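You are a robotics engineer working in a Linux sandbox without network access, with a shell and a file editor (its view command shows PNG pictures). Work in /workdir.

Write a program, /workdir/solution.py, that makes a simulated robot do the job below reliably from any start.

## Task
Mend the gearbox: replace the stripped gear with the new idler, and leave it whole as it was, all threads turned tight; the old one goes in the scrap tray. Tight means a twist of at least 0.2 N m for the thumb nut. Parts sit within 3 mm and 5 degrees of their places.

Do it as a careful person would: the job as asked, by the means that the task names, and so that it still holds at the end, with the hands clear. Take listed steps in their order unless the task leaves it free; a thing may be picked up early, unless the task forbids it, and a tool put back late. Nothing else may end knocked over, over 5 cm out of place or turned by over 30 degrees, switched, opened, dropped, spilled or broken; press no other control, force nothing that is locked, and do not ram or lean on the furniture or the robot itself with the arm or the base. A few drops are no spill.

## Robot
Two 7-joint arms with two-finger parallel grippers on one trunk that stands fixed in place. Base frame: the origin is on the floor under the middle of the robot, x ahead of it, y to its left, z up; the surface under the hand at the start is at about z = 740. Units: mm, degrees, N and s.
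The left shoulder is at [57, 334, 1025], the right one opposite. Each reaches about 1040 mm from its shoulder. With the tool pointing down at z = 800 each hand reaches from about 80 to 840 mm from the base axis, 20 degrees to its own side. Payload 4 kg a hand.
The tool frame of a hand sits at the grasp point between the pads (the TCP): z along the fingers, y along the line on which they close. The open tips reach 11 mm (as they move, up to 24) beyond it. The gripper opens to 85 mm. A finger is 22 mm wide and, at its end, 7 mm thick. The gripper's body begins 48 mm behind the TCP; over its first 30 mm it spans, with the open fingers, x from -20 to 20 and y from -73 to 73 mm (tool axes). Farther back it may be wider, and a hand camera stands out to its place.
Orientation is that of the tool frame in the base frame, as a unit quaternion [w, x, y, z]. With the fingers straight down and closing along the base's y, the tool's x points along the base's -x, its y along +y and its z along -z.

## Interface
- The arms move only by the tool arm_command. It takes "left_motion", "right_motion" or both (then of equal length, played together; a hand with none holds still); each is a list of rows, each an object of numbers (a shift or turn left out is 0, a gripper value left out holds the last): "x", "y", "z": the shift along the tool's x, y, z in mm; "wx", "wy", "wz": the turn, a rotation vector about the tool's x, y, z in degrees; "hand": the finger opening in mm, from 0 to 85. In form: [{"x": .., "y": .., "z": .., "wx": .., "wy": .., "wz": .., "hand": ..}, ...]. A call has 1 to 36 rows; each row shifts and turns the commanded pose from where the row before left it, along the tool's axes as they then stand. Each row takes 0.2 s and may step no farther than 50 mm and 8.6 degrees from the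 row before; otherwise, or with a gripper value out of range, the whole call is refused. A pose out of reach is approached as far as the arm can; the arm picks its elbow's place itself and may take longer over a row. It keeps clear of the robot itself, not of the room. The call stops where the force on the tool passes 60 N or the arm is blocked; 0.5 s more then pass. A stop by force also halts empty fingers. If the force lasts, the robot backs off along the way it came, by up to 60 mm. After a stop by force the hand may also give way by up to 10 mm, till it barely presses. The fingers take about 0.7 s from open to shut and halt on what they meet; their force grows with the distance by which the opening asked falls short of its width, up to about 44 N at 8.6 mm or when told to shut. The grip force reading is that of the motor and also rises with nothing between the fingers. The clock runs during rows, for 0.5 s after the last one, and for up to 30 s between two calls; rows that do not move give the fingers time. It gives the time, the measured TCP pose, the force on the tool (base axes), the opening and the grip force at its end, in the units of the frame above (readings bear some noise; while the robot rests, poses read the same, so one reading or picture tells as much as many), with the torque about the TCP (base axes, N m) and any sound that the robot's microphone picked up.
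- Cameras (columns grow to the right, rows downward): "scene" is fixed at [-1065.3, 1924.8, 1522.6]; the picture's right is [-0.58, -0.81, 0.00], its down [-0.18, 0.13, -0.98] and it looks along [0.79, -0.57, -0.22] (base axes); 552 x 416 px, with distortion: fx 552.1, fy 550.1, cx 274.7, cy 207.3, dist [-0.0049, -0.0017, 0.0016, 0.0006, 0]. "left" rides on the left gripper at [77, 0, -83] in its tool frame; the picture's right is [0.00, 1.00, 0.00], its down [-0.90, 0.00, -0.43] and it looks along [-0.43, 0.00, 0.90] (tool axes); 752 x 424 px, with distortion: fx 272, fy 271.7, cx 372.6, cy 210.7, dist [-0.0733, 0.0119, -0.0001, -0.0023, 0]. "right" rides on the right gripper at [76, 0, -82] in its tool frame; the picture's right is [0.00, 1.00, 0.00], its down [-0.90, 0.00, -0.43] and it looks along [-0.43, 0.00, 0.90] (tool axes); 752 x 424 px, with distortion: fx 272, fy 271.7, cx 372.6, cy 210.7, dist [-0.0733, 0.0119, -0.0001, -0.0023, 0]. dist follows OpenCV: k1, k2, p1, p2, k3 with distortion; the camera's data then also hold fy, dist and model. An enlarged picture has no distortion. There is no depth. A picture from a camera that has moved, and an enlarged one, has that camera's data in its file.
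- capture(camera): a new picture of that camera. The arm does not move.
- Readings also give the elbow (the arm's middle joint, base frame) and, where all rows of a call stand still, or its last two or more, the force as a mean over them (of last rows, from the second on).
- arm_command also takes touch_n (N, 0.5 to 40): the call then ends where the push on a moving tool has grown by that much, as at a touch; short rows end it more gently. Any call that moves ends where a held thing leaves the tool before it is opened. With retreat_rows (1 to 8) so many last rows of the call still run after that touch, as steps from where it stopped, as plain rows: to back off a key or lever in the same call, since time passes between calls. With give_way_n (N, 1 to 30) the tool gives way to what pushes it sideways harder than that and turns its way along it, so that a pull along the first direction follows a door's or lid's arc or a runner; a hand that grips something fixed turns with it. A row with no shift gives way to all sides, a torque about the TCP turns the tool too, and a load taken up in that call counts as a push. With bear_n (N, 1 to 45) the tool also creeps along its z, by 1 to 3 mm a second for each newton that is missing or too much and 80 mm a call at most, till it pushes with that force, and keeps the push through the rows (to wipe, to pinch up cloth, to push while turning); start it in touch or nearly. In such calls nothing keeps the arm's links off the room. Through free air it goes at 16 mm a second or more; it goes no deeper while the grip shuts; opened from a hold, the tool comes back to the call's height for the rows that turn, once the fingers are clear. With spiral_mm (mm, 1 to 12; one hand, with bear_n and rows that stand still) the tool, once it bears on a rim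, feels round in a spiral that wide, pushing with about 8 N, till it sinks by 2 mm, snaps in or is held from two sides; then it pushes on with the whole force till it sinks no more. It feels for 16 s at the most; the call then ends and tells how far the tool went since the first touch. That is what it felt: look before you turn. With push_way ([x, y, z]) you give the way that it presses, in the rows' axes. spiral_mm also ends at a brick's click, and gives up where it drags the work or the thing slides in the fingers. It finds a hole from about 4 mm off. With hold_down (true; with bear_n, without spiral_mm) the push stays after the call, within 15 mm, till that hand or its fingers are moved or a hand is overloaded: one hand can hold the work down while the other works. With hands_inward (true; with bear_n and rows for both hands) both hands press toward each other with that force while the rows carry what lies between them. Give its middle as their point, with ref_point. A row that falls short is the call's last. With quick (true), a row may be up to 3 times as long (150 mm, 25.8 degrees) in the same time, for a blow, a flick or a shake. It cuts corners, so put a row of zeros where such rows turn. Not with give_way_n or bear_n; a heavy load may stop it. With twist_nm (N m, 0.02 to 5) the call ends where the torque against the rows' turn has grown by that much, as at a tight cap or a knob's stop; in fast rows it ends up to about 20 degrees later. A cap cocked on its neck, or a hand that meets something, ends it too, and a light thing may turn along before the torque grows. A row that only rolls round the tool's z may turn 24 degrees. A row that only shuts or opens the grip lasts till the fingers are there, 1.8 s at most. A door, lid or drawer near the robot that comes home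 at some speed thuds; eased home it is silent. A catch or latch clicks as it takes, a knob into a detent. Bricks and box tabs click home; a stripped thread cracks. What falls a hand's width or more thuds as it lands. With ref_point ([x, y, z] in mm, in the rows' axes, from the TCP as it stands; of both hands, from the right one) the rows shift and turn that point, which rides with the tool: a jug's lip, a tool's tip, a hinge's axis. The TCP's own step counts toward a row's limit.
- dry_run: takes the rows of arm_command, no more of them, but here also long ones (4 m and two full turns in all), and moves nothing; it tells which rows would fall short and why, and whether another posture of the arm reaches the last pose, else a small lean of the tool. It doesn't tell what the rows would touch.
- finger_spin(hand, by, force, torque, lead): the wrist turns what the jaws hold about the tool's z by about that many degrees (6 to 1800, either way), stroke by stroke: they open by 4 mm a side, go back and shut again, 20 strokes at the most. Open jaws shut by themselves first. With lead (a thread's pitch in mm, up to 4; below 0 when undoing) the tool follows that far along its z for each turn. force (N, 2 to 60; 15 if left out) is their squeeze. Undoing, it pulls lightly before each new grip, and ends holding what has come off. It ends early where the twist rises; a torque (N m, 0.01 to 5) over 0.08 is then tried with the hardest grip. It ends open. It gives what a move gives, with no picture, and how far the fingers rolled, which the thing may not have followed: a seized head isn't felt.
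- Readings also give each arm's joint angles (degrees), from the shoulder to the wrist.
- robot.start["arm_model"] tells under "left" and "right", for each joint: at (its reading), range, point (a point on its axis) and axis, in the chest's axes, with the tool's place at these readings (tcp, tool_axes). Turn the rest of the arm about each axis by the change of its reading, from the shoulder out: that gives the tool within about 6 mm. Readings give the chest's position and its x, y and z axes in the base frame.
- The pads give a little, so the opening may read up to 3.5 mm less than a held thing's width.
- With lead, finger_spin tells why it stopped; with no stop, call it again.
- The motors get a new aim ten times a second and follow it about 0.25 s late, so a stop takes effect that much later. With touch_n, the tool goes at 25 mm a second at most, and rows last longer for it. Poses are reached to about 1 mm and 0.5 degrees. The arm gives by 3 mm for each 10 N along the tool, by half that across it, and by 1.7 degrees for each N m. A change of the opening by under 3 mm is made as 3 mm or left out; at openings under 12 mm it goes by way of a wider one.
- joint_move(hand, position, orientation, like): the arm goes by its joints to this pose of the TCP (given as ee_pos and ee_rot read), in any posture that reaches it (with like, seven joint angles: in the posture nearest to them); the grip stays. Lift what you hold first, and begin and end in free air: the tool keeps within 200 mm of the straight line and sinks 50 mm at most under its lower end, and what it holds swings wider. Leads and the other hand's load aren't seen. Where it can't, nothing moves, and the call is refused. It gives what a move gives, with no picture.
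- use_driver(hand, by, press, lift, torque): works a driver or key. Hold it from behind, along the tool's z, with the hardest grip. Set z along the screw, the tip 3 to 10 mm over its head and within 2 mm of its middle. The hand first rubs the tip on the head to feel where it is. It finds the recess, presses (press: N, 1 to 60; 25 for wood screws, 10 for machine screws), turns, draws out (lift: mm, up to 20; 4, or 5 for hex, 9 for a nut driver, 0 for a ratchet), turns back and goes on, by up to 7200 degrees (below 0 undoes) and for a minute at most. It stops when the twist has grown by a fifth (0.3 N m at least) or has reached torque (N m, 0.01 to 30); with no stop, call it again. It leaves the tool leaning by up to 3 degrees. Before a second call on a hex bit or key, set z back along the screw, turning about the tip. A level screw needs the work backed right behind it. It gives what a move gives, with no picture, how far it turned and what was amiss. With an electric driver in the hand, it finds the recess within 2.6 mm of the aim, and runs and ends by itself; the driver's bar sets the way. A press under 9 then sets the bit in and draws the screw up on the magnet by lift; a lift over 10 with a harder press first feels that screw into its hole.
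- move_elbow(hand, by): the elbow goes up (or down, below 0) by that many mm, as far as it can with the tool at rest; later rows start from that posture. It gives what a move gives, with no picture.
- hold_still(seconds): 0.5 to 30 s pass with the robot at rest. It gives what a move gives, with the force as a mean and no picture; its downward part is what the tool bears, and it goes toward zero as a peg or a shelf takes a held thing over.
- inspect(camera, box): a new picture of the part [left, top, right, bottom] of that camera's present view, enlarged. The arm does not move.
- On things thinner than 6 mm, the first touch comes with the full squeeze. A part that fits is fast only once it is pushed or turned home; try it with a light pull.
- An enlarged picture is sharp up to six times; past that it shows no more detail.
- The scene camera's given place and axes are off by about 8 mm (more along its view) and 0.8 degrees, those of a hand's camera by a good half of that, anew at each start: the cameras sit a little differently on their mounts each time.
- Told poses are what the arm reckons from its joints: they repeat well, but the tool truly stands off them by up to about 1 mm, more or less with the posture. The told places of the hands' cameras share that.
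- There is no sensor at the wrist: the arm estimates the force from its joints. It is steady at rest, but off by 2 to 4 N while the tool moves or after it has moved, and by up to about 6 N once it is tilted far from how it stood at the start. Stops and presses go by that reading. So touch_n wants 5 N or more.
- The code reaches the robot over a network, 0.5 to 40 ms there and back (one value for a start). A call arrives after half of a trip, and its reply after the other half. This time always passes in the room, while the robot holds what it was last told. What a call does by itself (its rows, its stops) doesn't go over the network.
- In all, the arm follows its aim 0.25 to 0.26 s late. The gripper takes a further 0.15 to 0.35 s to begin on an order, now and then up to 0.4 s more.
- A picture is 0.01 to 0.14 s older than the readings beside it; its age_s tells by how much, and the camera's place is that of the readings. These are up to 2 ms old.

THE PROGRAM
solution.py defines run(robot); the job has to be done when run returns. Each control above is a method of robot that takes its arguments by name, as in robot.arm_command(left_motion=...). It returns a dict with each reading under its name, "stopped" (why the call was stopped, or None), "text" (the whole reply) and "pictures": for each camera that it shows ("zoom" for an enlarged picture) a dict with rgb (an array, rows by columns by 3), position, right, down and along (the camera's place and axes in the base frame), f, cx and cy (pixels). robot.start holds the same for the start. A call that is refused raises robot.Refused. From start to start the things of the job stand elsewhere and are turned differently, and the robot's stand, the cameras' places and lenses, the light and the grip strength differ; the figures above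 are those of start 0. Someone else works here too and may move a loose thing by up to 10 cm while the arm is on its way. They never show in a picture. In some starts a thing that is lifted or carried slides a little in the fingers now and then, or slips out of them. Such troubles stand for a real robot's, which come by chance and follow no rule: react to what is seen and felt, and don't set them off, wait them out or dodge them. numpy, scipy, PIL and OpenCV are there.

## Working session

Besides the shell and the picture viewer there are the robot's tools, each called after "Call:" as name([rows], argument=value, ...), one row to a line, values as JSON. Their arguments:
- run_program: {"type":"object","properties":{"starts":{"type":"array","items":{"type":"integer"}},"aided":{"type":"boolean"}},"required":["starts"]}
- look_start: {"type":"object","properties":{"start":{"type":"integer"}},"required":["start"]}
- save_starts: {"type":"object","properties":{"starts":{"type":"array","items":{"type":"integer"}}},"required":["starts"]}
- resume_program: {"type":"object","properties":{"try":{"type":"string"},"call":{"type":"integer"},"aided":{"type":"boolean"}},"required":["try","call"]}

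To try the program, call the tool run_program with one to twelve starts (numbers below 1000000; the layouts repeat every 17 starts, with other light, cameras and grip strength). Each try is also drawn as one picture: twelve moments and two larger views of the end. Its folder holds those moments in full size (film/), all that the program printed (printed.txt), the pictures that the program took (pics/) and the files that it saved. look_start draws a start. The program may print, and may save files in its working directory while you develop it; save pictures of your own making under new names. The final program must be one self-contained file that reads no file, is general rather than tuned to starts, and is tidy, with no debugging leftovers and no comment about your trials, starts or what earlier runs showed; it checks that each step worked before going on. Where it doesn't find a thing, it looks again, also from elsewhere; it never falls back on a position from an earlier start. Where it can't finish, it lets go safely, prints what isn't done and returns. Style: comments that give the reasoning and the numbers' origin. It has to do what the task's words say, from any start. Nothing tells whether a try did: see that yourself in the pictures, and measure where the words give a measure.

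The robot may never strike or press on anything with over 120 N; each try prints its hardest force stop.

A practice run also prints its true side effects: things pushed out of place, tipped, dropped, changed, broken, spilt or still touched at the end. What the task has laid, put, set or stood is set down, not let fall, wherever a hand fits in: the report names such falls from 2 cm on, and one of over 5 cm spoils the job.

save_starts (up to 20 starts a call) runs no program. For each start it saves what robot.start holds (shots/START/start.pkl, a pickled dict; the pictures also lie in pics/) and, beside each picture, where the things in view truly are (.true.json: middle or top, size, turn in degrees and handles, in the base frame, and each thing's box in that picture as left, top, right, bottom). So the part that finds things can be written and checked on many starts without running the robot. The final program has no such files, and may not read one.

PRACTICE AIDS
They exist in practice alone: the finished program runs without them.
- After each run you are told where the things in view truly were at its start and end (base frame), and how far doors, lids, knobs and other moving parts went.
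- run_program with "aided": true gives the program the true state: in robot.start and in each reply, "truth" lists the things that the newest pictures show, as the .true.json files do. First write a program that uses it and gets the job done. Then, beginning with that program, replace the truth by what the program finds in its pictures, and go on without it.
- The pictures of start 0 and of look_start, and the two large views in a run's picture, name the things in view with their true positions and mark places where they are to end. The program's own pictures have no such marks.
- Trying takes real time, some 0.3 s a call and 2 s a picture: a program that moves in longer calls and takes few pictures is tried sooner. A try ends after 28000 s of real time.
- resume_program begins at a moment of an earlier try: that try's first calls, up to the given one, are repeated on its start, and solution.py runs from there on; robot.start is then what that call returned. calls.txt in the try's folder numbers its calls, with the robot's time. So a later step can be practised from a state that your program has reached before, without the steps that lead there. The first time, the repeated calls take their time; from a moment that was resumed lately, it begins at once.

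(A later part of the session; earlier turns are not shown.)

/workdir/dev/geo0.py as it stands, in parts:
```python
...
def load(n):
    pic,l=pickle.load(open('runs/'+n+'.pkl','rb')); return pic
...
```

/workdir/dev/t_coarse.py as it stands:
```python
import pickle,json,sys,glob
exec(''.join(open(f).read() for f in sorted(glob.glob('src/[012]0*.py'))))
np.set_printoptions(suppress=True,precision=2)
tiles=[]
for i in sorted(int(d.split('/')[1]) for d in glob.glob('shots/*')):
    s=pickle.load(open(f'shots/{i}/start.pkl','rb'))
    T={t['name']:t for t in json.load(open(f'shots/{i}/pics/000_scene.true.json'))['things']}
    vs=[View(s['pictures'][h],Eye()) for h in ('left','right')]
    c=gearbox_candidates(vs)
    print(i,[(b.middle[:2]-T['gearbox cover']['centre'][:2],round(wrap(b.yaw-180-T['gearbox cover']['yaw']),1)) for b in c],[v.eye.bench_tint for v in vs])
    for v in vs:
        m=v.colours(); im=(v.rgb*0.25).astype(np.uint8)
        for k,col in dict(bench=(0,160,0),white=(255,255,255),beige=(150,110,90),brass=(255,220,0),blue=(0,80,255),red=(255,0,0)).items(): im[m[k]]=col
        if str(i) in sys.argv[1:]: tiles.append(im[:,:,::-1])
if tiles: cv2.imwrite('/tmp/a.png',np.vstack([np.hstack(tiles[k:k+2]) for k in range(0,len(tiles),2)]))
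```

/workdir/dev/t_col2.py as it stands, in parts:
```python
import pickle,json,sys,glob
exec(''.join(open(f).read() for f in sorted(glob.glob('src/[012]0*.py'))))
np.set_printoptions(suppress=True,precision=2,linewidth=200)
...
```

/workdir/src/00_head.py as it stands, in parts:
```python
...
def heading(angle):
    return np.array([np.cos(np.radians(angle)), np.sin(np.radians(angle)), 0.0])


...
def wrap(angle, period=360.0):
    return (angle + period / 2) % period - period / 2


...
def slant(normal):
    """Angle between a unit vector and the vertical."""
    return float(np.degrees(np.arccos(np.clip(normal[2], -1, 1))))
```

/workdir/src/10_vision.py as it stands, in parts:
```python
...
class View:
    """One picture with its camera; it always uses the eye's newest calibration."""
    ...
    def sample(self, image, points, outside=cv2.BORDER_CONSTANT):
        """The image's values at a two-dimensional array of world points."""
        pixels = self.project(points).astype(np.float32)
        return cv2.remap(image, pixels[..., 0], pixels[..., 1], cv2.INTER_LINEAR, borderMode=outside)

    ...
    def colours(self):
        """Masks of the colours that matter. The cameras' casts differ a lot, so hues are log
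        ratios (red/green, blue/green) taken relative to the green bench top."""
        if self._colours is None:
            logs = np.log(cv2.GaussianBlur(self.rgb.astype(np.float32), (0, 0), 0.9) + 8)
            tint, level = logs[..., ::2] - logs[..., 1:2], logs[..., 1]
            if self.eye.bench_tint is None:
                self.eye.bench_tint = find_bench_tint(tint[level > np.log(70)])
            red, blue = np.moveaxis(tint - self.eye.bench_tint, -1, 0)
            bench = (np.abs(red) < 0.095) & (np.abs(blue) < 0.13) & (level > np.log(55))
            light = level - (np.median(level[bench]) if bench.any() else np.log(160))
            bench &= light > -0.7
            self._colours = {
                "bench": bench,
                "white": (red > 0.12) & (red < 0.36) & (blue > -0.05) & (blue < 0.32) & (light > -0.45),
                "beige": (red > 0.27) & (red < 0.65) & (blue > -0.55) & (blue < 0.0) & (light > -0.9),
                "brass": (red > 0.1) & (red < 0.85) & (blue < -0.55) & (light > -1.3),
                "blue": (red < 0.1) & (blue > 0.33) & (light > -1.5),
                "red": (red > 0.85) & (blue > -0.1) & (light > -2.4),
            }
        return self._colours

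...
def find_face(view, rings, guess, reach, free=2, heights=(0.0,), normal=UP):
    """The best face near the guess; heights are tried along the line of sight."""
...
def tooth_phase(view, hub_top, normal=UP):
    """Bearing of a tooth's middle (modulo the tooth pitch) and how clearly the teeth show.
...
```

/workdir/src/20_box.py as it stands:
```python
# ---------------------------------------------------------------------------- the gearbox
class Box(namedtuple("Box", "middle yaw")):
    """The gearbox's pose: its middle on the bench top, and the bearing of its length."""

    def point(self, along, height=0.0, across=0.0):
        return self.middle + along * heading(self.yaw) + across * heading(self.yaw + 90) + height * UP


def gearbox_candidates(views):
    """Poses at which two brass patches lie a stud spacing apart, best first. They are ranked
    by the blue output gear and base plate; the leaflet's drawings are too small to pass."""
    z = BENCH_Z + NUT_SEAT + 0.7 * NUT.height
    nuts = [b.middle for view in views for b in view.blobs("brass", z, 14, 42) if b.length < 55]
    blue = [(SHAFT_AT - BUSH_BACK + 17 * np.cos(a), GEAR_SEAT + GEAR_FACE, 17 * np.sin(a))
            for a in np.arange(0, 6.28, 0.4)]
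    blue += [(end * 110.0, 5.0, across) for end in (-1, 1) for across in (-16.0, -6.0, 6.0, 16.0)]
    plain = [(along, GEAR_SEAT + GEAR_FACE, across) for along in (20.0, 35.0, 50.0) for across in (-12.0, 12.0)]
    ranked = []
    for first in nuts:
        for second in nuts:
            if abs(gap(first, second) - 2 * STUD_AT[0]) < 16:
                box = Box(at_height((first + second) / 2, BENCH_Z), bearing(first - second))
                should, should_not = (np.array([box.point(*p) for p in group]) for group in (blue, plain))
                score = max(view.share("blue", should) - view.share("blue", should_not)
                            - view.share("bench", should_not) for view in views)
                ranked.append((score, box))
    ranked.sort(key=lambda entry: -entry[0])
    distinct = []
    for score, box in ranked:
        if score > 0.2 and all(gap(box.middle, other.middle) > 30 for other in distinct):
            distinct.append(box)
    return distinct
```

View /tmp/a.png

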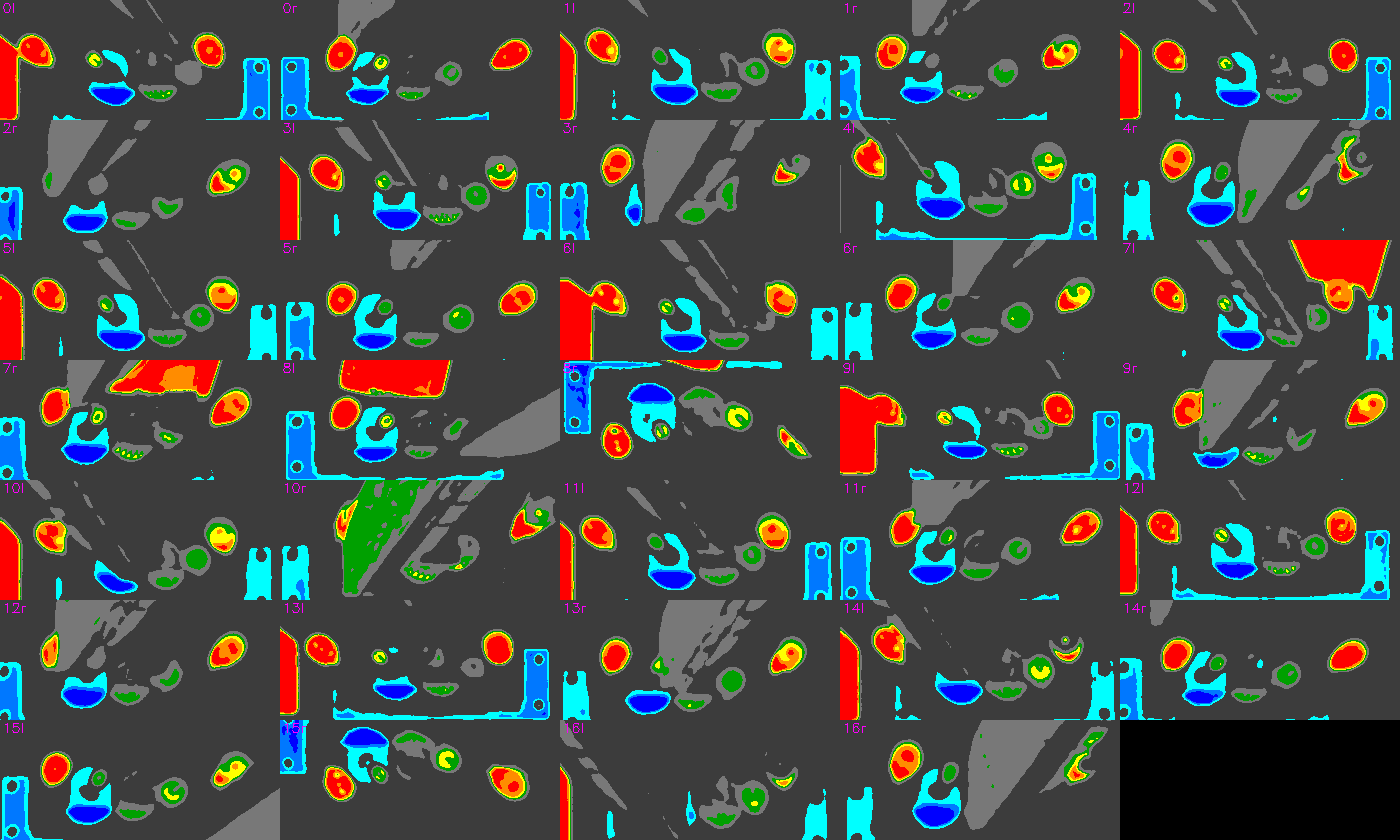

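```bash
cd /workdir && cat > dev/t_lay.py <<'EOF'
import json,numpy as np,pickle
for i in range(17):
    T=json.load(open(f'shots/{i}/pics/000_scene.true.json'))['things']
    s=pickle.load(open(f'shots/{i}/start.pkl','rb'))
    print(i,'; '.join(f"{t['name'][:7]} {t['centre'][0]:.0f},{t['centre'][1]:.0f}/{t.get('yaw',0):.0f}" for t in T if t['name'] not in('thumb nut','stripped gear','output gear')), '| R',np.round(s['right_ee_pos']), 'L',np.round(s['left_ee_pos']))
print([ (t['name'],t['size']) for t in T])
print(s.keys())
EOF
python3 dev/t_lay.py
```

```text
Traceback (most recent call last):
  File "/workdir/dev/t_lay.py", line 5, in <module>
    print(i,'; '.join(f"{t['name'][:7]} {t['centre'][0]:.0f},{t['centre'][1]:.0f}/{t.get('yaw',0):.0f}" for t in T if t['name'] not in('thumb nut','stripped gear','output gear')), '| R',np.round(s['right_ee_pos']), 'L',np.round(s['left_ee_pos']))
            ~~~~~~~~~^^^^^^^^^^^^^^^^^^^^^^^^^^^^^^^^^^^^^^^^^^^^^^^^^^^^^^^^^^^^^^^^^^^^^^^^^^^^^^^^^^^^^^^^^^^^^^^^^^^^^^^^^^^^^^^^^^^^^^^^^^^^^^^^^^^^^^^^^^^^^^^^^^^^^^^^^^^^^
  File "/workdir/dev/t_lay.py", line 5, in <genexpr>
    print(i,'; '.join(f"{t['name'][:7]} {t['centre'][0]:.0f},{t['centre'][1]:.0f}/{t.get('yaw',0):.0f}" for t in T if t['name'] not in('thumb nut','stripped gear','output gear')), '| R',np.round(s['right_ee_pos']), 'L',np.round(s['left_ee_pos']))
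                                         ~^^^^^^^^^^
KeyError: 'centre'
```

View /workdir/start0/pics/000_left.png

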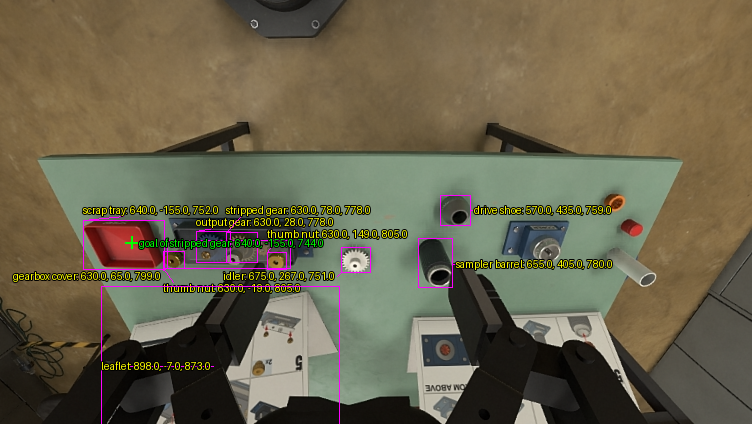

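```bash
cd /workdir && cat > dev/t_lay.py <<'EOF'
import json,numpy as np,pickle
for i in range(17):
    T=json.load(open(f'shots/{i}/pics/000_scene.true.json'))['things']
    s=pickle.load(open(f'shots/{i}/start.pkl','rb'))
    print(i,'; '.join(f"{t['name'][:5]} {t['centre'][0]:.0f},{t['centre'][1]:.0f}/{t.get('yaw',0):.0f}" for t in T if 'centre' in t and t['name'] not in('thumb nut','stripped gear','output gear')), '| R',np.round(s['right_ee_pos']).astype(int), 'L',np.round(s['left_ee_pos']).astype(int))
print([ t for t in T if 'centre' not in t])
print(s.keys()); print(s['text'][-900:])
EOF
python3 dev/t_lay.py
```

```text
0 idler 675,267/72; gearb 630,65/-90; scrap 640,-155/-90; drive 570,435/-90; sampl 655,405/-90; leafl 898,-7/-75 | R [ 522 -149 1008] L [ 460  290 1066]
1 idler 724,110/-145; gearb 630,-35/-90; scrap 640,-255/-90; drive 570,335/-90; sampl 655,305/-90 | R [ 479 -257 1072] L [ 438  140 1065]
2 idler 545,8/-57; gearb 630,65/-90; sampl 655,405/-90; drive 570,435/-90; leafl 796,142/-87; scrap 640,-155/-90 | R [ 416 -195 1097] L [ 498  215 1054]
3 idler 584,131/-134; gearb 680,65/-90; drive 620,435/-90; sampl 705,405/-90; scrap 690,-155/-90 | R [ 434 -152 1091] L [ 495  225 1057]
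4 idler 598,110/61; gearb 680,65/-90; drive 620,435/-90; sampl 705,405/-90; scrap 690,-155/-90 | R [ 444 -119 1072] L [ 505  199 1046]
5 idler 725,-50/11; gearb 630,-35/-90; scrap 640,-255/-90; drive 570,335/-90; sampl 655,305/-90 | R [ 492 -231 1065] L [ 429  164 1092]
6 idler 537,92/-56; gearb 630,65/-90; drive 570,435/-90; sampl 655,405/-90; scrap 640,-155/-90 | R [ 436 -146 1099] L [ 472  270 1030]
7 idler 542,-159/67; gearb 630,-85/-90; drive 570,285/-90; sampl 655,255/-90; scrap 730,-25/-73 | R [ 455 -297 1043] L [ 447  106 1045]
8 idler 837,10/63; gearb 615,70/-180; leafl 624,-259/178; scrap 611,-28/-167 | R [ 524 -145 1025] L [ 480  254 1054]
9 idler 741,28/-137; gearb 630,-85/-90; sampl 655,255/-90; drive 570,285/-90; scrap 640,-305/-90 | R [ 448 -308 1031] L [ 527  133 1010]
10 idler 766,289/171; gearb 680,115/-90; scrap 690,-105/-90; drive 620,485/-90; sampl 705,455/-90 | R [ 436 -146 1047] L [ 458  293 1098]
11 idler 659,144/-45; gearb 630,-35/-90; scrap 640,-255/-90; drive 570,335/-90; sampl 655,305/-90 | R [ 471 -271 1039] L [ 425  176 1091]
12 idler 539,32/149; gearb 630,65/-90; sampl 655,405/-90; drive 570,435/-90; scrap 640,-155/-90; leafl 888,111/-74 | R [ 420 -188 1089] L [ 500  213 1040]
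13 idler 542,124/-163; gearb 630,15/-90; sampl 655,355/-90; drive 570,385/-90; scrap 640,-205/-90; leafl 852,97/-99 | R [ 425 -176 1064] L [ 515  175 1040]
14 idler 631,196/119; gearb 630,15/-90; scrap 640,-205/-90; drive 570,385/-90; sampl 655,355/-90 | R [ 490 -235 1059] L [ 427  172 1063]
15 idler 676,44/-18; gearb 615,-30/-180; leafl 560,-338/171; scrap 395,-40/-180 | R [ 468 -276 1027] L [ 501  211 1055]
16 idler 772,53/121; gearb 680,15/-90; scrap 690,-205/-90; drive 620,385/-90 | R [ 414 -200 1086] L [ 430  163 1089]
[{'name': 'steer scrap', 'top': [690.0, -205.0, 744.0], 'size': [104.0, 84.0], 'yaw': -90.0}]
dict_keys(['stopped', 'text', 'time', 'left_ee_pos', 'left_ee_rot', 'left_wrist_force', 'left_wrist_torque', 'left_grip_width', 'left_grasp_force', 'left_joint angles', 'left_elbow', 'right_ee_pos', 'right_ee_rot', 'right_wrist_force', 'right_wrist_torque', 'right_grip_width', 'right_grasp_force', 'right_joint angles', 'right_elbow', 'chest position', 'chest axes', 'pictures', 'arm_model'])
time: 0.0
left_ee_pos: [429.8, 163.2, 1088.9]
left_ee_rot: [0.0, 0.0, 1.0, 0.0]
left_wrist_force: [0.1, 0.3, -0.3]
left_wrist_torque: [-0.04, 0.0, 0.0]
left_grip_width: 85.2
left_grasp_force: 0.0
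left_joint angles: [-3.8, 16.4, -38.0, 82.9, 10.1, 84.2, 145.9]
left_elbow: [175.0, 343.9, 1429.0]
right_ee_pos: [413.8, -199.7, 1085.9]
right_ee_rot: [0.001, 0.0, 1.0, -0.001]
right_wrist_force: [-0.1, 0.0, 0.3]
right_wrist_torque: [0.0, -0.01, 0.0]
right_grip_width: 85.2
right_grasp_force: 0.1
right_joint angles: [-30.1, 21.7, -71.8, 87.7, 20.8, 85.5, 137.9]
right_elbow: [185.1, -414.1, 1417.9]
chest position: [-0.1, 0.0, 1024.8]
chest axes: [[1.0, -0.0004, 0.0], [0.0004, 1.0, 0.0], [0.0, 0.0, 1.0]]
```

```bash
cd /workdir && python3 - <<'EOF'
s=open('src/10_vision.py').read()
old=s[s.index('            self._colours = {'):s.index('        return self._colours')]
new='''            warmth, scarlet = red - blue, (red > 0.85) & (blue > -0.25) & (light > -2.4)
            self._colours = {
                "bench": bench,
                "white": (red > 0.1) & (red < 0.36) & (blue > -0.05) & (blue < 0.35) & (light > -0.45),
                "beige": (warmth > 0.3) & (warmth < 0.95) & (light > -0.8) & ~scarlet,
                "brass": (warmth > 0.5) & (blue < -0.2) & (light > -1.5) & ~scarlet,
                "blue": (warmth < -0.16) & (light > -1.6),
                "red": scarlet,
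            }
'''
s=s.replace(old,new)
open('src/10_vision.py','w').write(s)
open('src/20_box.py','w').write('''# ---------------------------------------------------------------------------- the gearbox
class Box(namedtuple("Box", "middle yaw")):
    """The gearbox's pose: its middle on the bench top, and the bearing of its length."""

    def point(self, along, height=0.0, across=0.0):
        return self.middle + along * heading(self.yaw) + across * heading(self.yaw + 90) + height * UP


# How the closed gearbox looks from above: colour, radius, height, places (along, across), weight.
GEARBOX_LOOK = (
    ("brass", 10, NUT_SEAT + 12, [(along, 0) for along in STUD_AT], 1.0),
    ("blue", 24, GEAR_SEAT + GEAR_FACE, [(SHAFT_AT - BUSH_BACK, 0)], 1.5),
    ("blue", 8, 5, [(along, across) for along in (-111, 111) for across in (-12, 12)], 0.25),
    ("blue", 20, GEAR_SEAT + GEAR_FACE, [(25, 0)], -1.0),
    ("bench", 14, GEAR_SEAT, [(-60, 0), (0, 0), (60, 0)], -0.5),
)


def match_gearbox(views):
    """The pose within the arms' reach that best explains the views, and its score."""
    cell = 3.0
    x, y = np.mgrid[200:1000:cell, -700:700:cell]
    layers = []
    for colour, radius, height, places, weight in GEARBOX_LOOK:
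        points = np.stack([x, y, np.full_like(x, BENCH_Z + height)], -1)
        seen = [view.sample(view.colours()[colour].astype(np.float32), points) for view in views]
        size = (int(round(1.8 * radius / cell)) | 1,) * 2
        shares = [cv2.blur(part, size) for part in seen]
        # A finger may hide a mark in one view, so the best view speaks for a mark.
        layers.append((np.max(shares, 0) if weight > 0 else np.mean(shares, 0), places, weight))
    best = (-np.inf, None)
    for yaw in range(-180, 180, 4):
        score = np.zeros(x.shape, np.float32)
        for layer, places, weight in layers:
            for along, across in places:
                dx, dy, _ = (along * heading(yaw) + across * heading(yaw + 90)) / cell
                score += weight * cv2.warpAffine(layer, np.float32([[1, 0, -dy], [0, 1, -dx]]), x.shape[::-1])
        i, j = np.unravel_index(np.argmax(score), score.shape)
        if score[i, j] > best[0]:
            best = (float(score[i, j]), Box(np.array([x[i, j], y[i, j], BENCH_Z]), float(yaw)))
    return best[1], best[0]


''')
s=open('dev/t_coarse.py').read()
s=s.replace("""    c=gearbox_candidates(vs)
    print(i,[(b.middle[:2]-T['gearbox cover']['centre'][:2],round(wrap(b.yaw-180-T['gearbox cover']['yaw']),1)) for b in c],[v.eye.bench_tint for v in vs])""","""    import time; t0=time.time(); c=[match_gearbox(q) for q in (vs,vs[:1],vs[1:])]
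    print(i,[(b.middle[:2]-T['gearbox cover']['centre'][:2],round(wrap(b.yaw-180-T['gearbox cover']['yaw']),1),round(sc,2)) for b,sc in c],round(time.time()-t0,1))""")
open('dev/t_coarse.py','w').write(s)
EOF
python3 dev/t_coarse.py | sed 's/array//g'
```

```text
0 [(([-1., -3.]), -2.0, 3.39), (([-1., -9.]), -2.0, 2.89), (([-1., -3.]), -2.0, 2.85)] 1.2
1 [(([ 2., -2.]), 2.0, 3.46), (([ 2., -2.]), 2.0, 2.99), (([ -1., -11.]), 2.0, 2.8)] 1.1
2 [(([-4.,  3.]), -2.0, 3.64), (([-4.,  3.]), -2.0, 3.16), (([-298., -699.]), 90.0, 2.0)] 1.1
3 [(([-6.,  3.]), -2.0, 3.11), (([-6.,  0.]), 2.0, 2.63), (([ 0., -6.]), 2.0, 2.22)] 0.9
4 [(([  6., -15.]), 2.0, 3.5), (([  6., -15.]), 2.0, 3.17), (([ 3., -3.]), 2.0, 2.83)] 0.9
5 [(([-4.,  1.]), -2.0, 3.73), (([-4.,  4.]), -2.0, 3.22), (([-7.,  1.]), 2.0, 3.15)] 0.9
6 [(([-7.,  3.]), 2.0, 3.54), (([-7.,  3.]), 2.0, 3.06), (([-7., -3.]), 2.0, 2.85)] 0.9
7 [(([ 2., -6.]), 2.0, 3.55), (([-4.,  0.]), -2.0, 3.07), (([ 2., -6.]), 2.0, 3.06)] 1.0
8 [(([143., 406.]), -92.0, 3.54), (([ 17., 601.]), 176.0, 3.15), (([146., 385.]), -112.0, 3.0)] 1.1
9 [(([2., 3.]), -2.0, 3.39), (([2., 0.]), -2.0, 2.91), (([-1.,  6.]), 2.0, 2.51)] 1.1
10 [(([-6.,  1.]), 2.0, 3.01), (([-6.,  1.]), 2.0, 2.67), (([-315., -638.]), 90.0, 2.0)] 1.1
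11 [(([-4., -5.]), -2.0, 3.55), (([-4., -5.]), -2.0, 3.1), (([2., 1.]), -2.0, 3.06)] 1.1
12 [(([5., 0.]), -2.0, 3.82), (([5., 0.]), -2.0, 3.32), (([-4., -9.]), -2.0, 2.69)] 1.1
13 [(([-1., -4.]), -2.0, 3.3), (([ 2., -1.]), -2.0, 2.76), (([-7., -4.]), -2.0, 2.69)] 1.1
14 [(([-4., -7.]), 2.0, 3.28), (([-4.,  2.]), 6.0, 2.22), (([-4., -7.]), -2.0, 3.03)] 1.1
15 [(([140., 341.]), -120.0, 3.83), (([ 35., 656.]), 160.0, 3.23), (([-4., -7.]), 0.0, 3.3)] 0.9
16 [(([0., 2.]), 2.0, 3.05), (([-336.,  560.]), 90.0, 2.0), (([-6.,  2.]), 6.0, 2.72)] 1.1
```

```bash
cd /workdir && python3 - <<'EOF'
s=open('src/20_box.py').read()
s=s.replace('''    ("bench", 14, GEAR_SEAT, [(-60, 0), (0, 0), (60, 0)], -0.5),
''','''    ("brass", 10, NUT_SEAT + 12, [(along, across) for along in STUD_AT for across in (-40, 40)], -0.5),
    ("bench", 14, GEAR_SEAT, [(-60, 0), (0, 0), (60, 0)], -0.5),
    ("bench", 10, 0, [(along, across) for along in (-90, 0, 90) for across in (-80, 80)], 0.25),
''')
open('src/20_box.py','w').write(s)
EOF
python3 dev/t_coarse.py 8 15 10 2| sed 's/array//g'
```

```text
0 [(([-1., -3.]), -2.0, 4.83), (([-1., -9.]), -2.0, 4.14), (([-4., -3.]), -2.0, 4.3)] 2.0
1 [(([ 2., -2.]), 2.0, 4.96), (([-1., -2.]), -2.0, 4.46), (([ -1., -11.]), 2.0, 4.08)] 2.0
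2 [(([-7.,  3.]), -2.0, 4.55), (([-7.,  3.]), -2.0, 4.08), (([-19.,  -9.]), -6.0, 2.96)] 1.9
3 [(([-6.,  3.]), -2.0, 4.5), (([-6.,  3.]), -2.0, 3.87), (([ 0., -6.]), 2.0, 3.07)] 2.0
4 [(([  6., -12.]), 2.0, 4.97), (([  6., -15.]), 2.0, 4.38), (([ 3., -6.]), 2.0, 3.96)] 2.0
5 [(([-7.,  1.]), -2.0, 5.02), (([-4.,  4.]), -2.0, 4.47), (([-7.,  1.]), 2.0, 4.44)] 2.0
6 [(([-7.,  0.]), 2.0, 4.77), (([-7.,  3.]), 2.0, 4.22), (([-7., -3.]), 2.0, 4.16)] 2.0
7 [(([ 2., -6.]), 2.0, 4.45), (([-4.,  0.]), -2.0, 3.82), (([ 2., -6.]), 2.0, 3.89)] 1.8
8 [(([-4., 10.]), 0.0, 4.14), (([ 2., 10.]), 4.0, 3.58), (([-4., 10.]), 0.0, 4.14)] 1.8
9 [(([2., 3.]), -2.0, 4.89), (([2., 0.]), -2.0, 4.41), (([-1.,  6.]), -2.0, 3.73)] 1.9
10 [(([-6.,  1.]), 2.0, 4.5), (([-6.,  1.]), 2.0, 3.92), (([3., 4.]), -178.0, 2.79)] 1.9
11 [(([2., 1.]), 2.0, 4.94), (([-4., -5.]), -2.0, 4.3), (([2., 1.]), -2.0, 4.31)] 2.1
12 [(([5., 0.]), -2.0, 5.32), (([5., 0.]), -2.0, 4.82), (([-4., -9.]), -2.0, 3.89)] 2.0
13 [(([-1., -4.]), -2.0, 4.63), (([ 2., -4.]), -2.0, 4.05), (([-7., -7.]), 2.0, 3.76)] 2.1
14 [(([-4., -7.]), 2.0, 4.73), (([-1.,  5.]), 2.0, 3.36), (([-4., -7.]), -2.0, 4.53)] 2.0
15 [(([-4., -7.]), 0.0, 4.7), (([-7.,  2.]), 0.0, 4.4), (([ -4., -10.]), 0.0, 4.5)] 2.0
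16 [(([0., 2.]), 2.0, 4.51), (([-12., 455.]), -178.0, 2.4), (([0., 2.]), 2.0, 3.81)] 2.0
```

View /tmp/a.png

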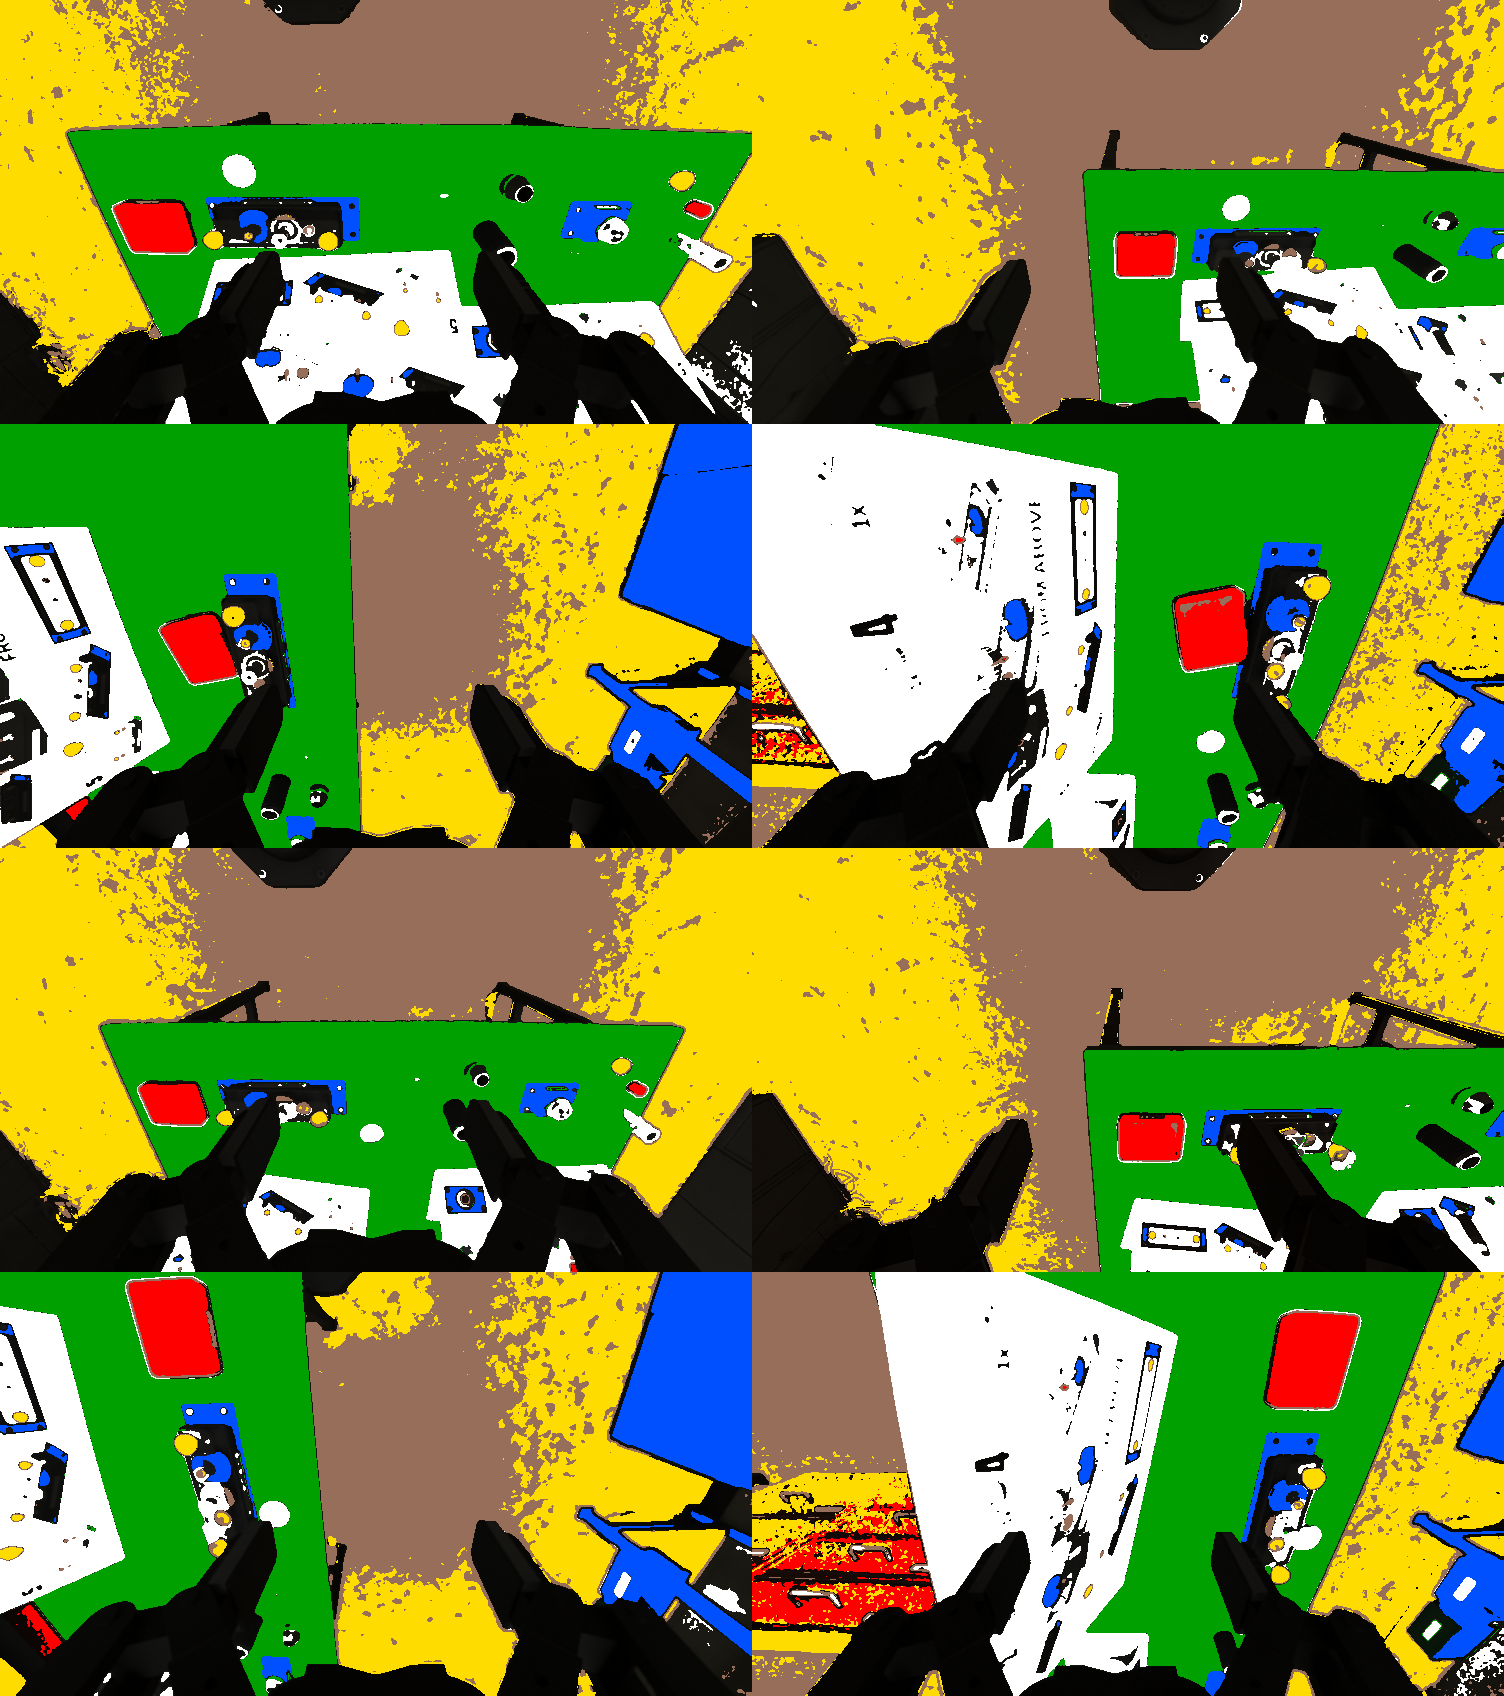

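```bash
cd /workdir && ls runs/*/*.pkl && cat dev/e6.py dev/e7.py dev/e8.py && cat dev/geo1.py
```

```text
runs/002_start0/leaf.pkl
runs/002_start0/leafz.pkl
runs/002_start0/side.pkl
runs/002_start0/sidez.pkl
runs/002_start0/top.pkl
runs/002_start0/topz.pkl
runs/003_start0/n0.pkl
runs/003_start0/n1.pkl
runs/003_start0/n1z.pkl
runs/003_start0/n2z.pkl
runs/004_start0/h0.pkl
runs/005_start0/c0.pkl
runs/005_start0/c0z.pkl
runs/005_start0/c1.pkl
runs/005_start0/c2.pkl
runs/005_start0/c3.pkl
runs/005_start0/g0.pkl
runs/005_start0/g0z.pkl
runs/005_start0/g1.pkl
runs/005_start0/g1z.pkl
runs/005_start0/side0.pkl
runs/005_start0/side1.pkl
runs/006_start0/n2z.pkl
runs/006_start1/n2z.pkl
runs/007_start0/c0.pkl
runs/007_start0/c0z.pkl
runs/007_start0/c1.pkl
runs/007_start0/c2.pkl
runs/007_start0/c3.pkl
runs/007_start0/g0.pkl
runs/007_start0/g0z.pkl
runs/007_start0/g1.pkl
runs/007_start0/g1z.pkl
runs/008_start0/g2z.pkl
runs/008_start0/g3z.pkl
runs/008_start0/i0.pkl
runs/008_start0/i1.pkl
runs/008_start0/i2.pkl
runs/008_start0/i3_10.pkl
runs/008_start0/i3_3.pkl
runs/008_start0/s0.pkl
runs/008_start0/s1.pkl
runs/009_start0/k0.pkl
runs/009_start0/k1.pkl
runs/009_start0/m0.pkl
runs/009_start0/m1.pkl
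runs/010_start0/hand0.pkl
runs/010_start0/hand1.pkl
def run(robot):
    x = C(robot, 'left')
    x.go(x.cp + [0, 0, 25], step=10)
    x.cmd([dict(wz=24)] * 11)
    x.go([550, 230, 860], down(0), step=30)
    x.go([550, 230, 778], down(0), step=30)
    x.go([550, 230, 758], down(0), step=2, touch_n=6)
    x.cmd([dict(hand=45)])
    x.go([550, 230, 850], down(0))
    x.go([400, 450, 1050], down(0))
    y = C(robot, 'right'); y.last = x.last; y.sync()
    y.go([630, -19, 900], down(0), hand=40)
    y.go([630, -19, 824], down(0), step=10)
    undo(y, -1)
    y.go(y.cp + [0, 0, 25], step=10)
    y.go([550, -100, 860], down(0), step=30)
    y.go([550, -100, 778], down(0), step=30)
    y.go([550, -100, 758], down(0), step=2, touch_n=6)
    y.cmd([dict(hand=45)])
    y.go([550, -100, 850], down(0))
    y.truth(['nut'])
    y.go([400, -450, 1050], down(0))
    x.last = y.last
    x.go([630, 78, 880], down(0), hand=40)
    x.snap('c0')
    x.zoom('c0z', [250, 130, 500, 270])
    x.go([630, 78, 821], down(0), step=10)
    x.cmd([dict(hand=0)])
    x.snap('c1')
    x.go([630, 78, 836], down(0), step=3)
    x.truth(['cover', 'gear'])
    x.go([630, 78, 860], down(0), step=10)
    x.snap('c2')
    x.truth(['cover', 'gear'])
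    x.go([540, 78, 860], down(0), step=20)
    x.go([540, 78, 780], down(0), step=20)
    x.go([540, 78, 760], down(0), step=2, touch_n=6)
    x.cmd([dict(hand=45)])
    x.go([540, 78, 880], down(0), step=20)
    x.truth(['cover', 'gear'])
    x.snap('c3')
    x.go([630, 78, 850], down(0), hand=85)
    x.snap('g0')
    x.zoom('g0z', [270, 170, 470, 290])
    x.go([680, 78, 840], down(0, 10), hand=85)
    x.snap('g1')
    x.zoom('g1z', [240, 60, 480, 230])
    x.go([630, 78, 850], down(0), hand=85)
def run(robot):
    x = C(robot, 'left')
    G = np.array([630, 78.4, 0])
    x.go(G + [0, 0, 830], down(0), hand=36)
    x.go(G + [0, 0, 803], down(0), step=8)
    x.cmd([dict(hand=0)])
    x.zoom('s0', [280, 180, 460, 330])
    x.go(G + [0, 0, 850], down(0), step=4)
    x.zoom('s1', [280, 180, 460, 330])
    x.go([590, -40, 850], down(0), step=30)
    x.go([550, -40, 850], down(0), step=30)
    x.go([630, 78, 850], down(0), step=30)
    x.go([630, 78, 850], down(0), step=30)
    x.go([545, 290, 850], down(0), step=30)
    x.go([545, 290, 785], down(0), step=30)
    x.go([545, 290, 765], down(0), step=2, touch_n=6)
    x.cmd([dict(hand=40)])
    x.go([545, 290, 850], down(0), step=30)
    x.go([680, 78, 840], down(0, 10), hand=85)
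    x.zoom('g2z', [240, 60, 480, 230])
    x.go([675, 267, 820], down(0), hand=36)
    x.zoom('i0', [280, 120, 460, 270])
    x.go([675, 267, 776], down(0), step=8)
    x.cmd([dict(hand=0)])
    x.go([675, 267, 850], down(0), step=20)
    x.zoom('i1', [280, 180, 460, 330])
    x.truth(['idler'])
    # idler yaw 72 -> needs 82.5 mod 15; try half a tooth off first
    for yaw in (3.0, 10.5):
        x.go(G + [0, 0, 850], down(yaw), step=30)
        x.go(G + [0, 0, 838], down(yaw), step=6)
        x.zoom('i2', [280, 160, 460, 310])
        x.go(G + [0, 0, 798], down(yaw), step=2, touch_n=8)
        x.zoom('i3_%d' % yaw, [240, 160, 500, 330])
        x.truth(['idler', 'output'])
        if X.pose(x)[0][2] < 805: break
        x.go(G + [0, 0, 850], down(yaw), step=6)
    x.cmd([dict(hand=40)])
    x.go(G + [0, 0, 850], down(0), step=10)
    x.go([680, 78, 840], down(0, 10), hand=85)
    x.zoom('g3z', [240, 60, 480, 230])
    x.go([630, 78, 850], down(0), hand=40)
    x.truth(['idler', 'output'])
def run(robot):
    x = C(robot, 'left')
    x.go([540, 78.4, 830], down(0), hand=40)
    x.go([540, 78.4, 771], down(0), step=10)
    x.cmd([dict(hand=0)])
    x.go([540, 78.4, 850], down(0), step=10)
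    x.go([630, 78.4, 850], down(0), step=20)
    x.go([630, 78.4, 842], down(0), step=4)
    x.snap('k0')
    x.go([630, 78.4, 815], down(0), step=2, touch_n=8)
    x.truth(['cover'])
    x.snap('k1')
    x.cmd([dict(hand=40)])
    x.go([630, 78.4, 860], down(0), step=20)
    x.go([550, 230, 860], down(0), hand=42)
    x.go([550, 230, 800], down(0), step=20)
    x.go([550, 230, 769], down(0), step=10)
    x.cmd([dict(hand=0)])
    x.go([550, 230, 860], down(0), step=20)
    x.go([630, 149, 860], down(0), step=20)
    x.cmd([dict(wz=-24)] * 11)
    x.go([630, 149, 842], x.cR, step=5)
    x.zoom('m0', [280, 180, 460, 330])
    x.go([630, 149, 825], x.cR, step=2, touch_n=6)
    x.zoom('m1', [280, 180, 460, 330])
    x.truth(['nut'])
    x.cmd([dict(z=1.5)], 'press')
    x.cmd([dict(wz=24, z=24 / 360)] * 11, 'turn')
    x.truth(['nut'])
    x.cmd([dict(z=-2.75)] * 2 + [{}] * 2, 'pull')
    x.truth(['nut'])
    x.cmd([dict(z=2)] * 2, 'unpull')
    for k in range(9):
        x.quiet = True
        x.cmd([dict(hand=34)], 'open')
        x.cmd([dict(wz=-24)] * 11, 'back')
        x.cmd([dict(hand=0)], 'shut')
        x.quiet = False
        if k < 7:
            x.cmd([dict(wz=24, z=24 / 360)] * 11, 'turn')
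        else:
            x.cmd([dict(wz=8, z=8 / 360)] * 33, 'turn', twist_nm=0.45)
        x.truth(['nut'])
        if x.last['stopped']: break
    print(x.last['text'])
    x.call('hold_still', seconds=1.0)
    for k in range(8):
        x.cmd([dict(wz=2), {}, {}], 'nudge')
    x.truth(['nut'])
    x.cmd([dict(hand=34)], 'open')
import sys; sys.path.insert(0,'dev')
from geo0 import *
d=np.load('/tmp/d0.npy')
def ortho(n,c,half,px=375):
    pic=load(n); g=np.linspace(-half,half,px); Y,X=np.meshgrid(g,g)
    P=np.stack([c[0]+X,c[1]+Y,np.full_like(X,c[2])],-1); uv=proj(pic,d,P).astype(np.float32)
    im=cv2.remap(pic['rgb'],uv[...,0],uv[...,1],cv2.INTER_CUBIC)[:,:,::-1].copy()
    s=(px-1)/(2*half); m=px//2
    for k in range(-int(half),int(half)+1):
        L=7 if k%5==0 else 3
        u=int(round(m+k*s)); cv2.line(im,(u,m-L),(u,m),(0,0,255),1); cv2.line(im,(m-L,u),(m,u),(0,0,255),1)
    cv2.putText(im,n.split('/')[1]+str(c),(3,12),0,.4,(255,0,255),1)
    return im
items=[('003_start0/n1z',(630,149,814),15),('007_start0/c0z',(630,78.3,808),15),('007_start0/c0z',(630,28.3,797),10),('008_start0/i0',(675,267,763),13),
('008_start0/i0',(675,267,750),28),('008_start0/g2z',(630,149,790),10),('008_start0/g2z',(630,78.3,767),10),('007_start0/g1z',(630,78.3,790),13)]
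ims=[ortho(*i) for i in items]
cv2.imwrite('/tmp/a.png',np.vstack([np.hstack(ims[:4]),np.hstack(ims[4:])]))
```

```bash
cd /workdir && cat > dev/t_ring.py <<'EOF'
import pickle,json,sys,glob,time
exec(''.join(open(f).read() for f in sorted(glob.glob('src/[012]0*.py'))))
np.set_printoptions(suppress=True,precision=2,linewidth=200)
eye=Eye(); eye.error=np.load('/tmp/d0.npy').copy()
if abs(eye.error[3:]).max()<0.05: eye.error[3:]=np.degrees(eye.error[3:])
print(eye.error)
items=[('003_start0/n1z',NUT.rings,(630,149,814)),('003_start0/n1',NUT.rings,(630,149,814)),('003_start0/n2z',NUT.rings,(630,149,814)),('007_start0/c0z',COVER.rings,(630,78.3,808)),('007_start0/c0z',BUSH_RINGS,(630,28.3,797)),
('007_start0/c1',COVER.rings,(630,78.3,808)),('007_start0/c2',COVER.rings,(630,78.3,847)),('007_start0/c2',BUSH_RINGS,(630,28.3,836)),('007_start0/c3',COVER.rings,(540,78.3,758)),
('007_start0/g0z',IDLER.rings,(630,78.3,790)),('007_start0/g1z',IDLER.rings,(630,78.3,790)),('008_start0/s0',IDLER.rings,(630,78.3,790)),('008_start0/s1',IDLER.rings,(630,78.3,837)),
('008_start0/i0',IDLER.rings,(675,267,763)),('008_start0/i1',IDLER.rings,(675,267,837)),('008_start0/i2',IDLER.rings,(630,78.3,825)),('008_start0/g3z',IDLER.rings,(630,78.3,790)),
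('009_start0/m0',NUT.rings,(630,149,832)),('009_start0/m1',NUT.rings,(630,149,820)),('009_start0/k0',COVER.rings,(630,78.3,829)),('009_start0/k0',BUSH_RINGS,(630,28.3,818)),
('008_start0/g2z',PIN_RINGS,(630,78.3,797)),('008_start0/g2z',PIN_RINGS,(630,149,808.5)),('008_start0/g2z',PILLAR_RINGS,(630,78.3,767))]
tiles=[]
for n,rings,g in items:
    pic,rd=pickle.load(open('runs/'+n+'.pkl','rb'))
    v=View(pic,eye); g=np.array(g,float)
    t0=time.time()
    fs=[find_face(v,rings,g+[1.5,-2,0],5,free=k) for k in (2,3,5)]
    ph=tooth_phase(v,fs[0].centre) if rings==IDLER.rings else ''
    print(n[-4:],*[f'{f.centre-g} q{f.quality:.2f}' for f in fs],'tilt %.1f'%slant(fs[2].normal),np.round(ph,2) if ph else '','%.2fs'%(time.time()-t0))
    f=fs[0]; half=max(rings)*1.5+2
    a,b=np.mgrid[-half:half:170j,-half:half:170j]
    im=v.sample(v.rgb,f.centre+a[...,None]*[1,0,0]+b[...,None]*[0,1,0])[:,:,::-1].copy()
    for r in rings:
        for an in np.arange(0,6.28,0.26): cv2.circle(im,(int(round(84.5+r/half*84.5*np.cos(an))),int(round(84.5+r/half*84.5*np.sin(an)))),1,(255,0,255),-1)
    cv2.putText(im,n[-4:],(2,12),0,.45,(0,0,255),1); tiles.append(im)
cv2.imwrite('/tmp/a.png',np.vstack([np.hstack(tiles[k:k+8]) for k in range(0,24,8)]))
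EOF
python3 dev/t_ring.py
```

```text
[ 6.51 -2.96 -6.21  0.11  0.34 -0.25]
/n1z [ 0.08 -0.07  0.  ] q1.00 [-0.09 -0.05  0.19] q1.00 [-0.17 -0.04  0.29] q1.00 tilt 0.4  0.08s
0/n1 [-0.07 -0.21  0.  ] q0.99 [-0.45 -0.18  0.45] q0.99 [-0.42 -0.18  0.43] q0.99 tilt 0.4  0.05s
/n2z [-0.12 -1.06  0.  ] q0.23 [-0.54 -0.84  0.74] q0.22 [-1.92 -0.49  2.33] q0.22 tilt 9.5  0.09s
/c0z [-0.1  -0.48  0.  ] q0.92 [-0.37 -0.46  0.56] q0.96 [ 0.19 -0.51 -0.61] q0.96 tilt 1.5  0.06s
/c0z [ 0.24 -1.24  0.  ] q0.31 [-2.99  1.13  7.09] q0.50 [-5.42  2.8  12.08] q0.57 tilt 2.1  0.07s
0/c1 [-0.02  0.14  0.  ] q1.00 [ 0.46  0.1  -0.64] q0.99 [ 0.29  0.11 -0.4 ] q0.99 tilt 0.4  0.04s
0/c2 [-1.3   0.14  0.  ] q0.99 [-0.22  0.05 -1.38] q1.00 [-0.31  0.06 -1.28] q1.00 tilt 0.4  0.04s
0/c2 [-0.54 -0.3   0.  ] q0.64 [-5.35  3.28  6.86] q0.83 [-4.42  2.52  5.45] q0.78 tilt 2.6  0.06s
0/c3 [-1.06 -0.91  0.  ] q0.83 [-0.93 -0.91 -0.31] q0.84 [-1.05 -0.89 -0.06] q0.83 tilt 1.2  0.04s
/g0z [-0.08 -0.27  0.  ] q0.58 [-0.16 -0.26  0.16] q0.58 [ 0.72 -0.34 -1.5 ] q0.64 tilt 1.8 [-7.27  0.7 ] 0.06s
/g1z [ 0.25 -0.1   0.  ] q0.87 [ 0.39 -0.16 -1.63] q0.98 [ 0.39 -0.16 -1.66] q0.98 tilt 0.5 [-7.4   0.77] 0.08s
0/s0 [-0.33  0.34  0.  ] q0.49 [ 0.8   0.27 -1.59] q0.74 [ 0.76  0.28 -1.52] q0.76 tilt 0.1 [-6.6   0.47] 0.07s
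0/s1 [0.4  0.14 0.  ] q0.67 [ 1.35  0.07 -1.19] q0.85 [ 1.3   0.08 -1.13] q0.85 tilt 0.2 [-6.55  0.49] 0.06s
0/i0 [-0.42  0.79  0.  ] q0.73 [ 0.2   0.77 -1.11] q0.76 [ 0.48  0.75 -1.61] q0.80 tilt 0.8 [-3.27  0.84] 0.06s
0/i1 [-1.18 -0.21  0.  ] q0.52 [ 0.03 -0.29 -1.5 ] q0.74 [-0.12 -0.28 -1.32] q0.78 tilt 0.4 [-3.45  0.5 ] 0.07s
0/i2 [-0.78 -0.1   0.  ] q0.53 [ 0.7   0.06 -2.05] q0.78 [ 0.41  0.03 -1.68] q0.74 tilt 0.6 [-7.09  0.46] 0.06s
/g3z [-0.04 -0.62  0.  ] q0.97 [ 0.08 -0.66 -1.26] q0.99 [ 0.09 -0.66 -1.28] q0.99 tilt 0.2 [-7.27  0.9 ] 0.05s
0/m0 [-0.33 -0.72  0.  ] q0.83 [-0.2  -0.02  0.84] q0.99 [-0.22 -0.09  0.75] q0.99 tilt 0.3  0.06s
0/m1 [ 0.21 -0.66  0.  ] q0.99 [ 0.21 -0.67 -0.01] q0.99 [ 0.22 -0.61  0.06] q0.99 tilt 0.2  0.06s
0/k0 [-1.69  0.08  0.  ] q0.89 [ 0.19 -0.04 -2.43] q1.00 [ 0.09 -0.01 -2.29] q1.00 tilt 0.5  0.05s
0/k0 [-1.02  0.08  0.  ] q0.67 [-5.43  3.38  6.51] q0.76 [-5.97  3.76  7.26] q0.81 tilt 1.6  0.05s
/g2z [ 0.24 -0.3   0.  ] q1.00 [ 0.3  -0.32 -0.57] q1.00 [ 0.3  -0.31 -0.62] q1.00 tilt 1.7  0.05s
/g2z [ 0.43 -0.02  0.  ] q1.00 [ 0.25 -0.81  1.55] q1.00 [ 0.3  -0.59  1.12] q1.00 tilt 0.8  0.05s
/g2z [-0.  -0.4  0. ] q0.92 [-0.05 -0.39  0.51] q0.92 [-0.05 -0.41  0.5 ] q0.93 tilt 4.9  0.05s
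```

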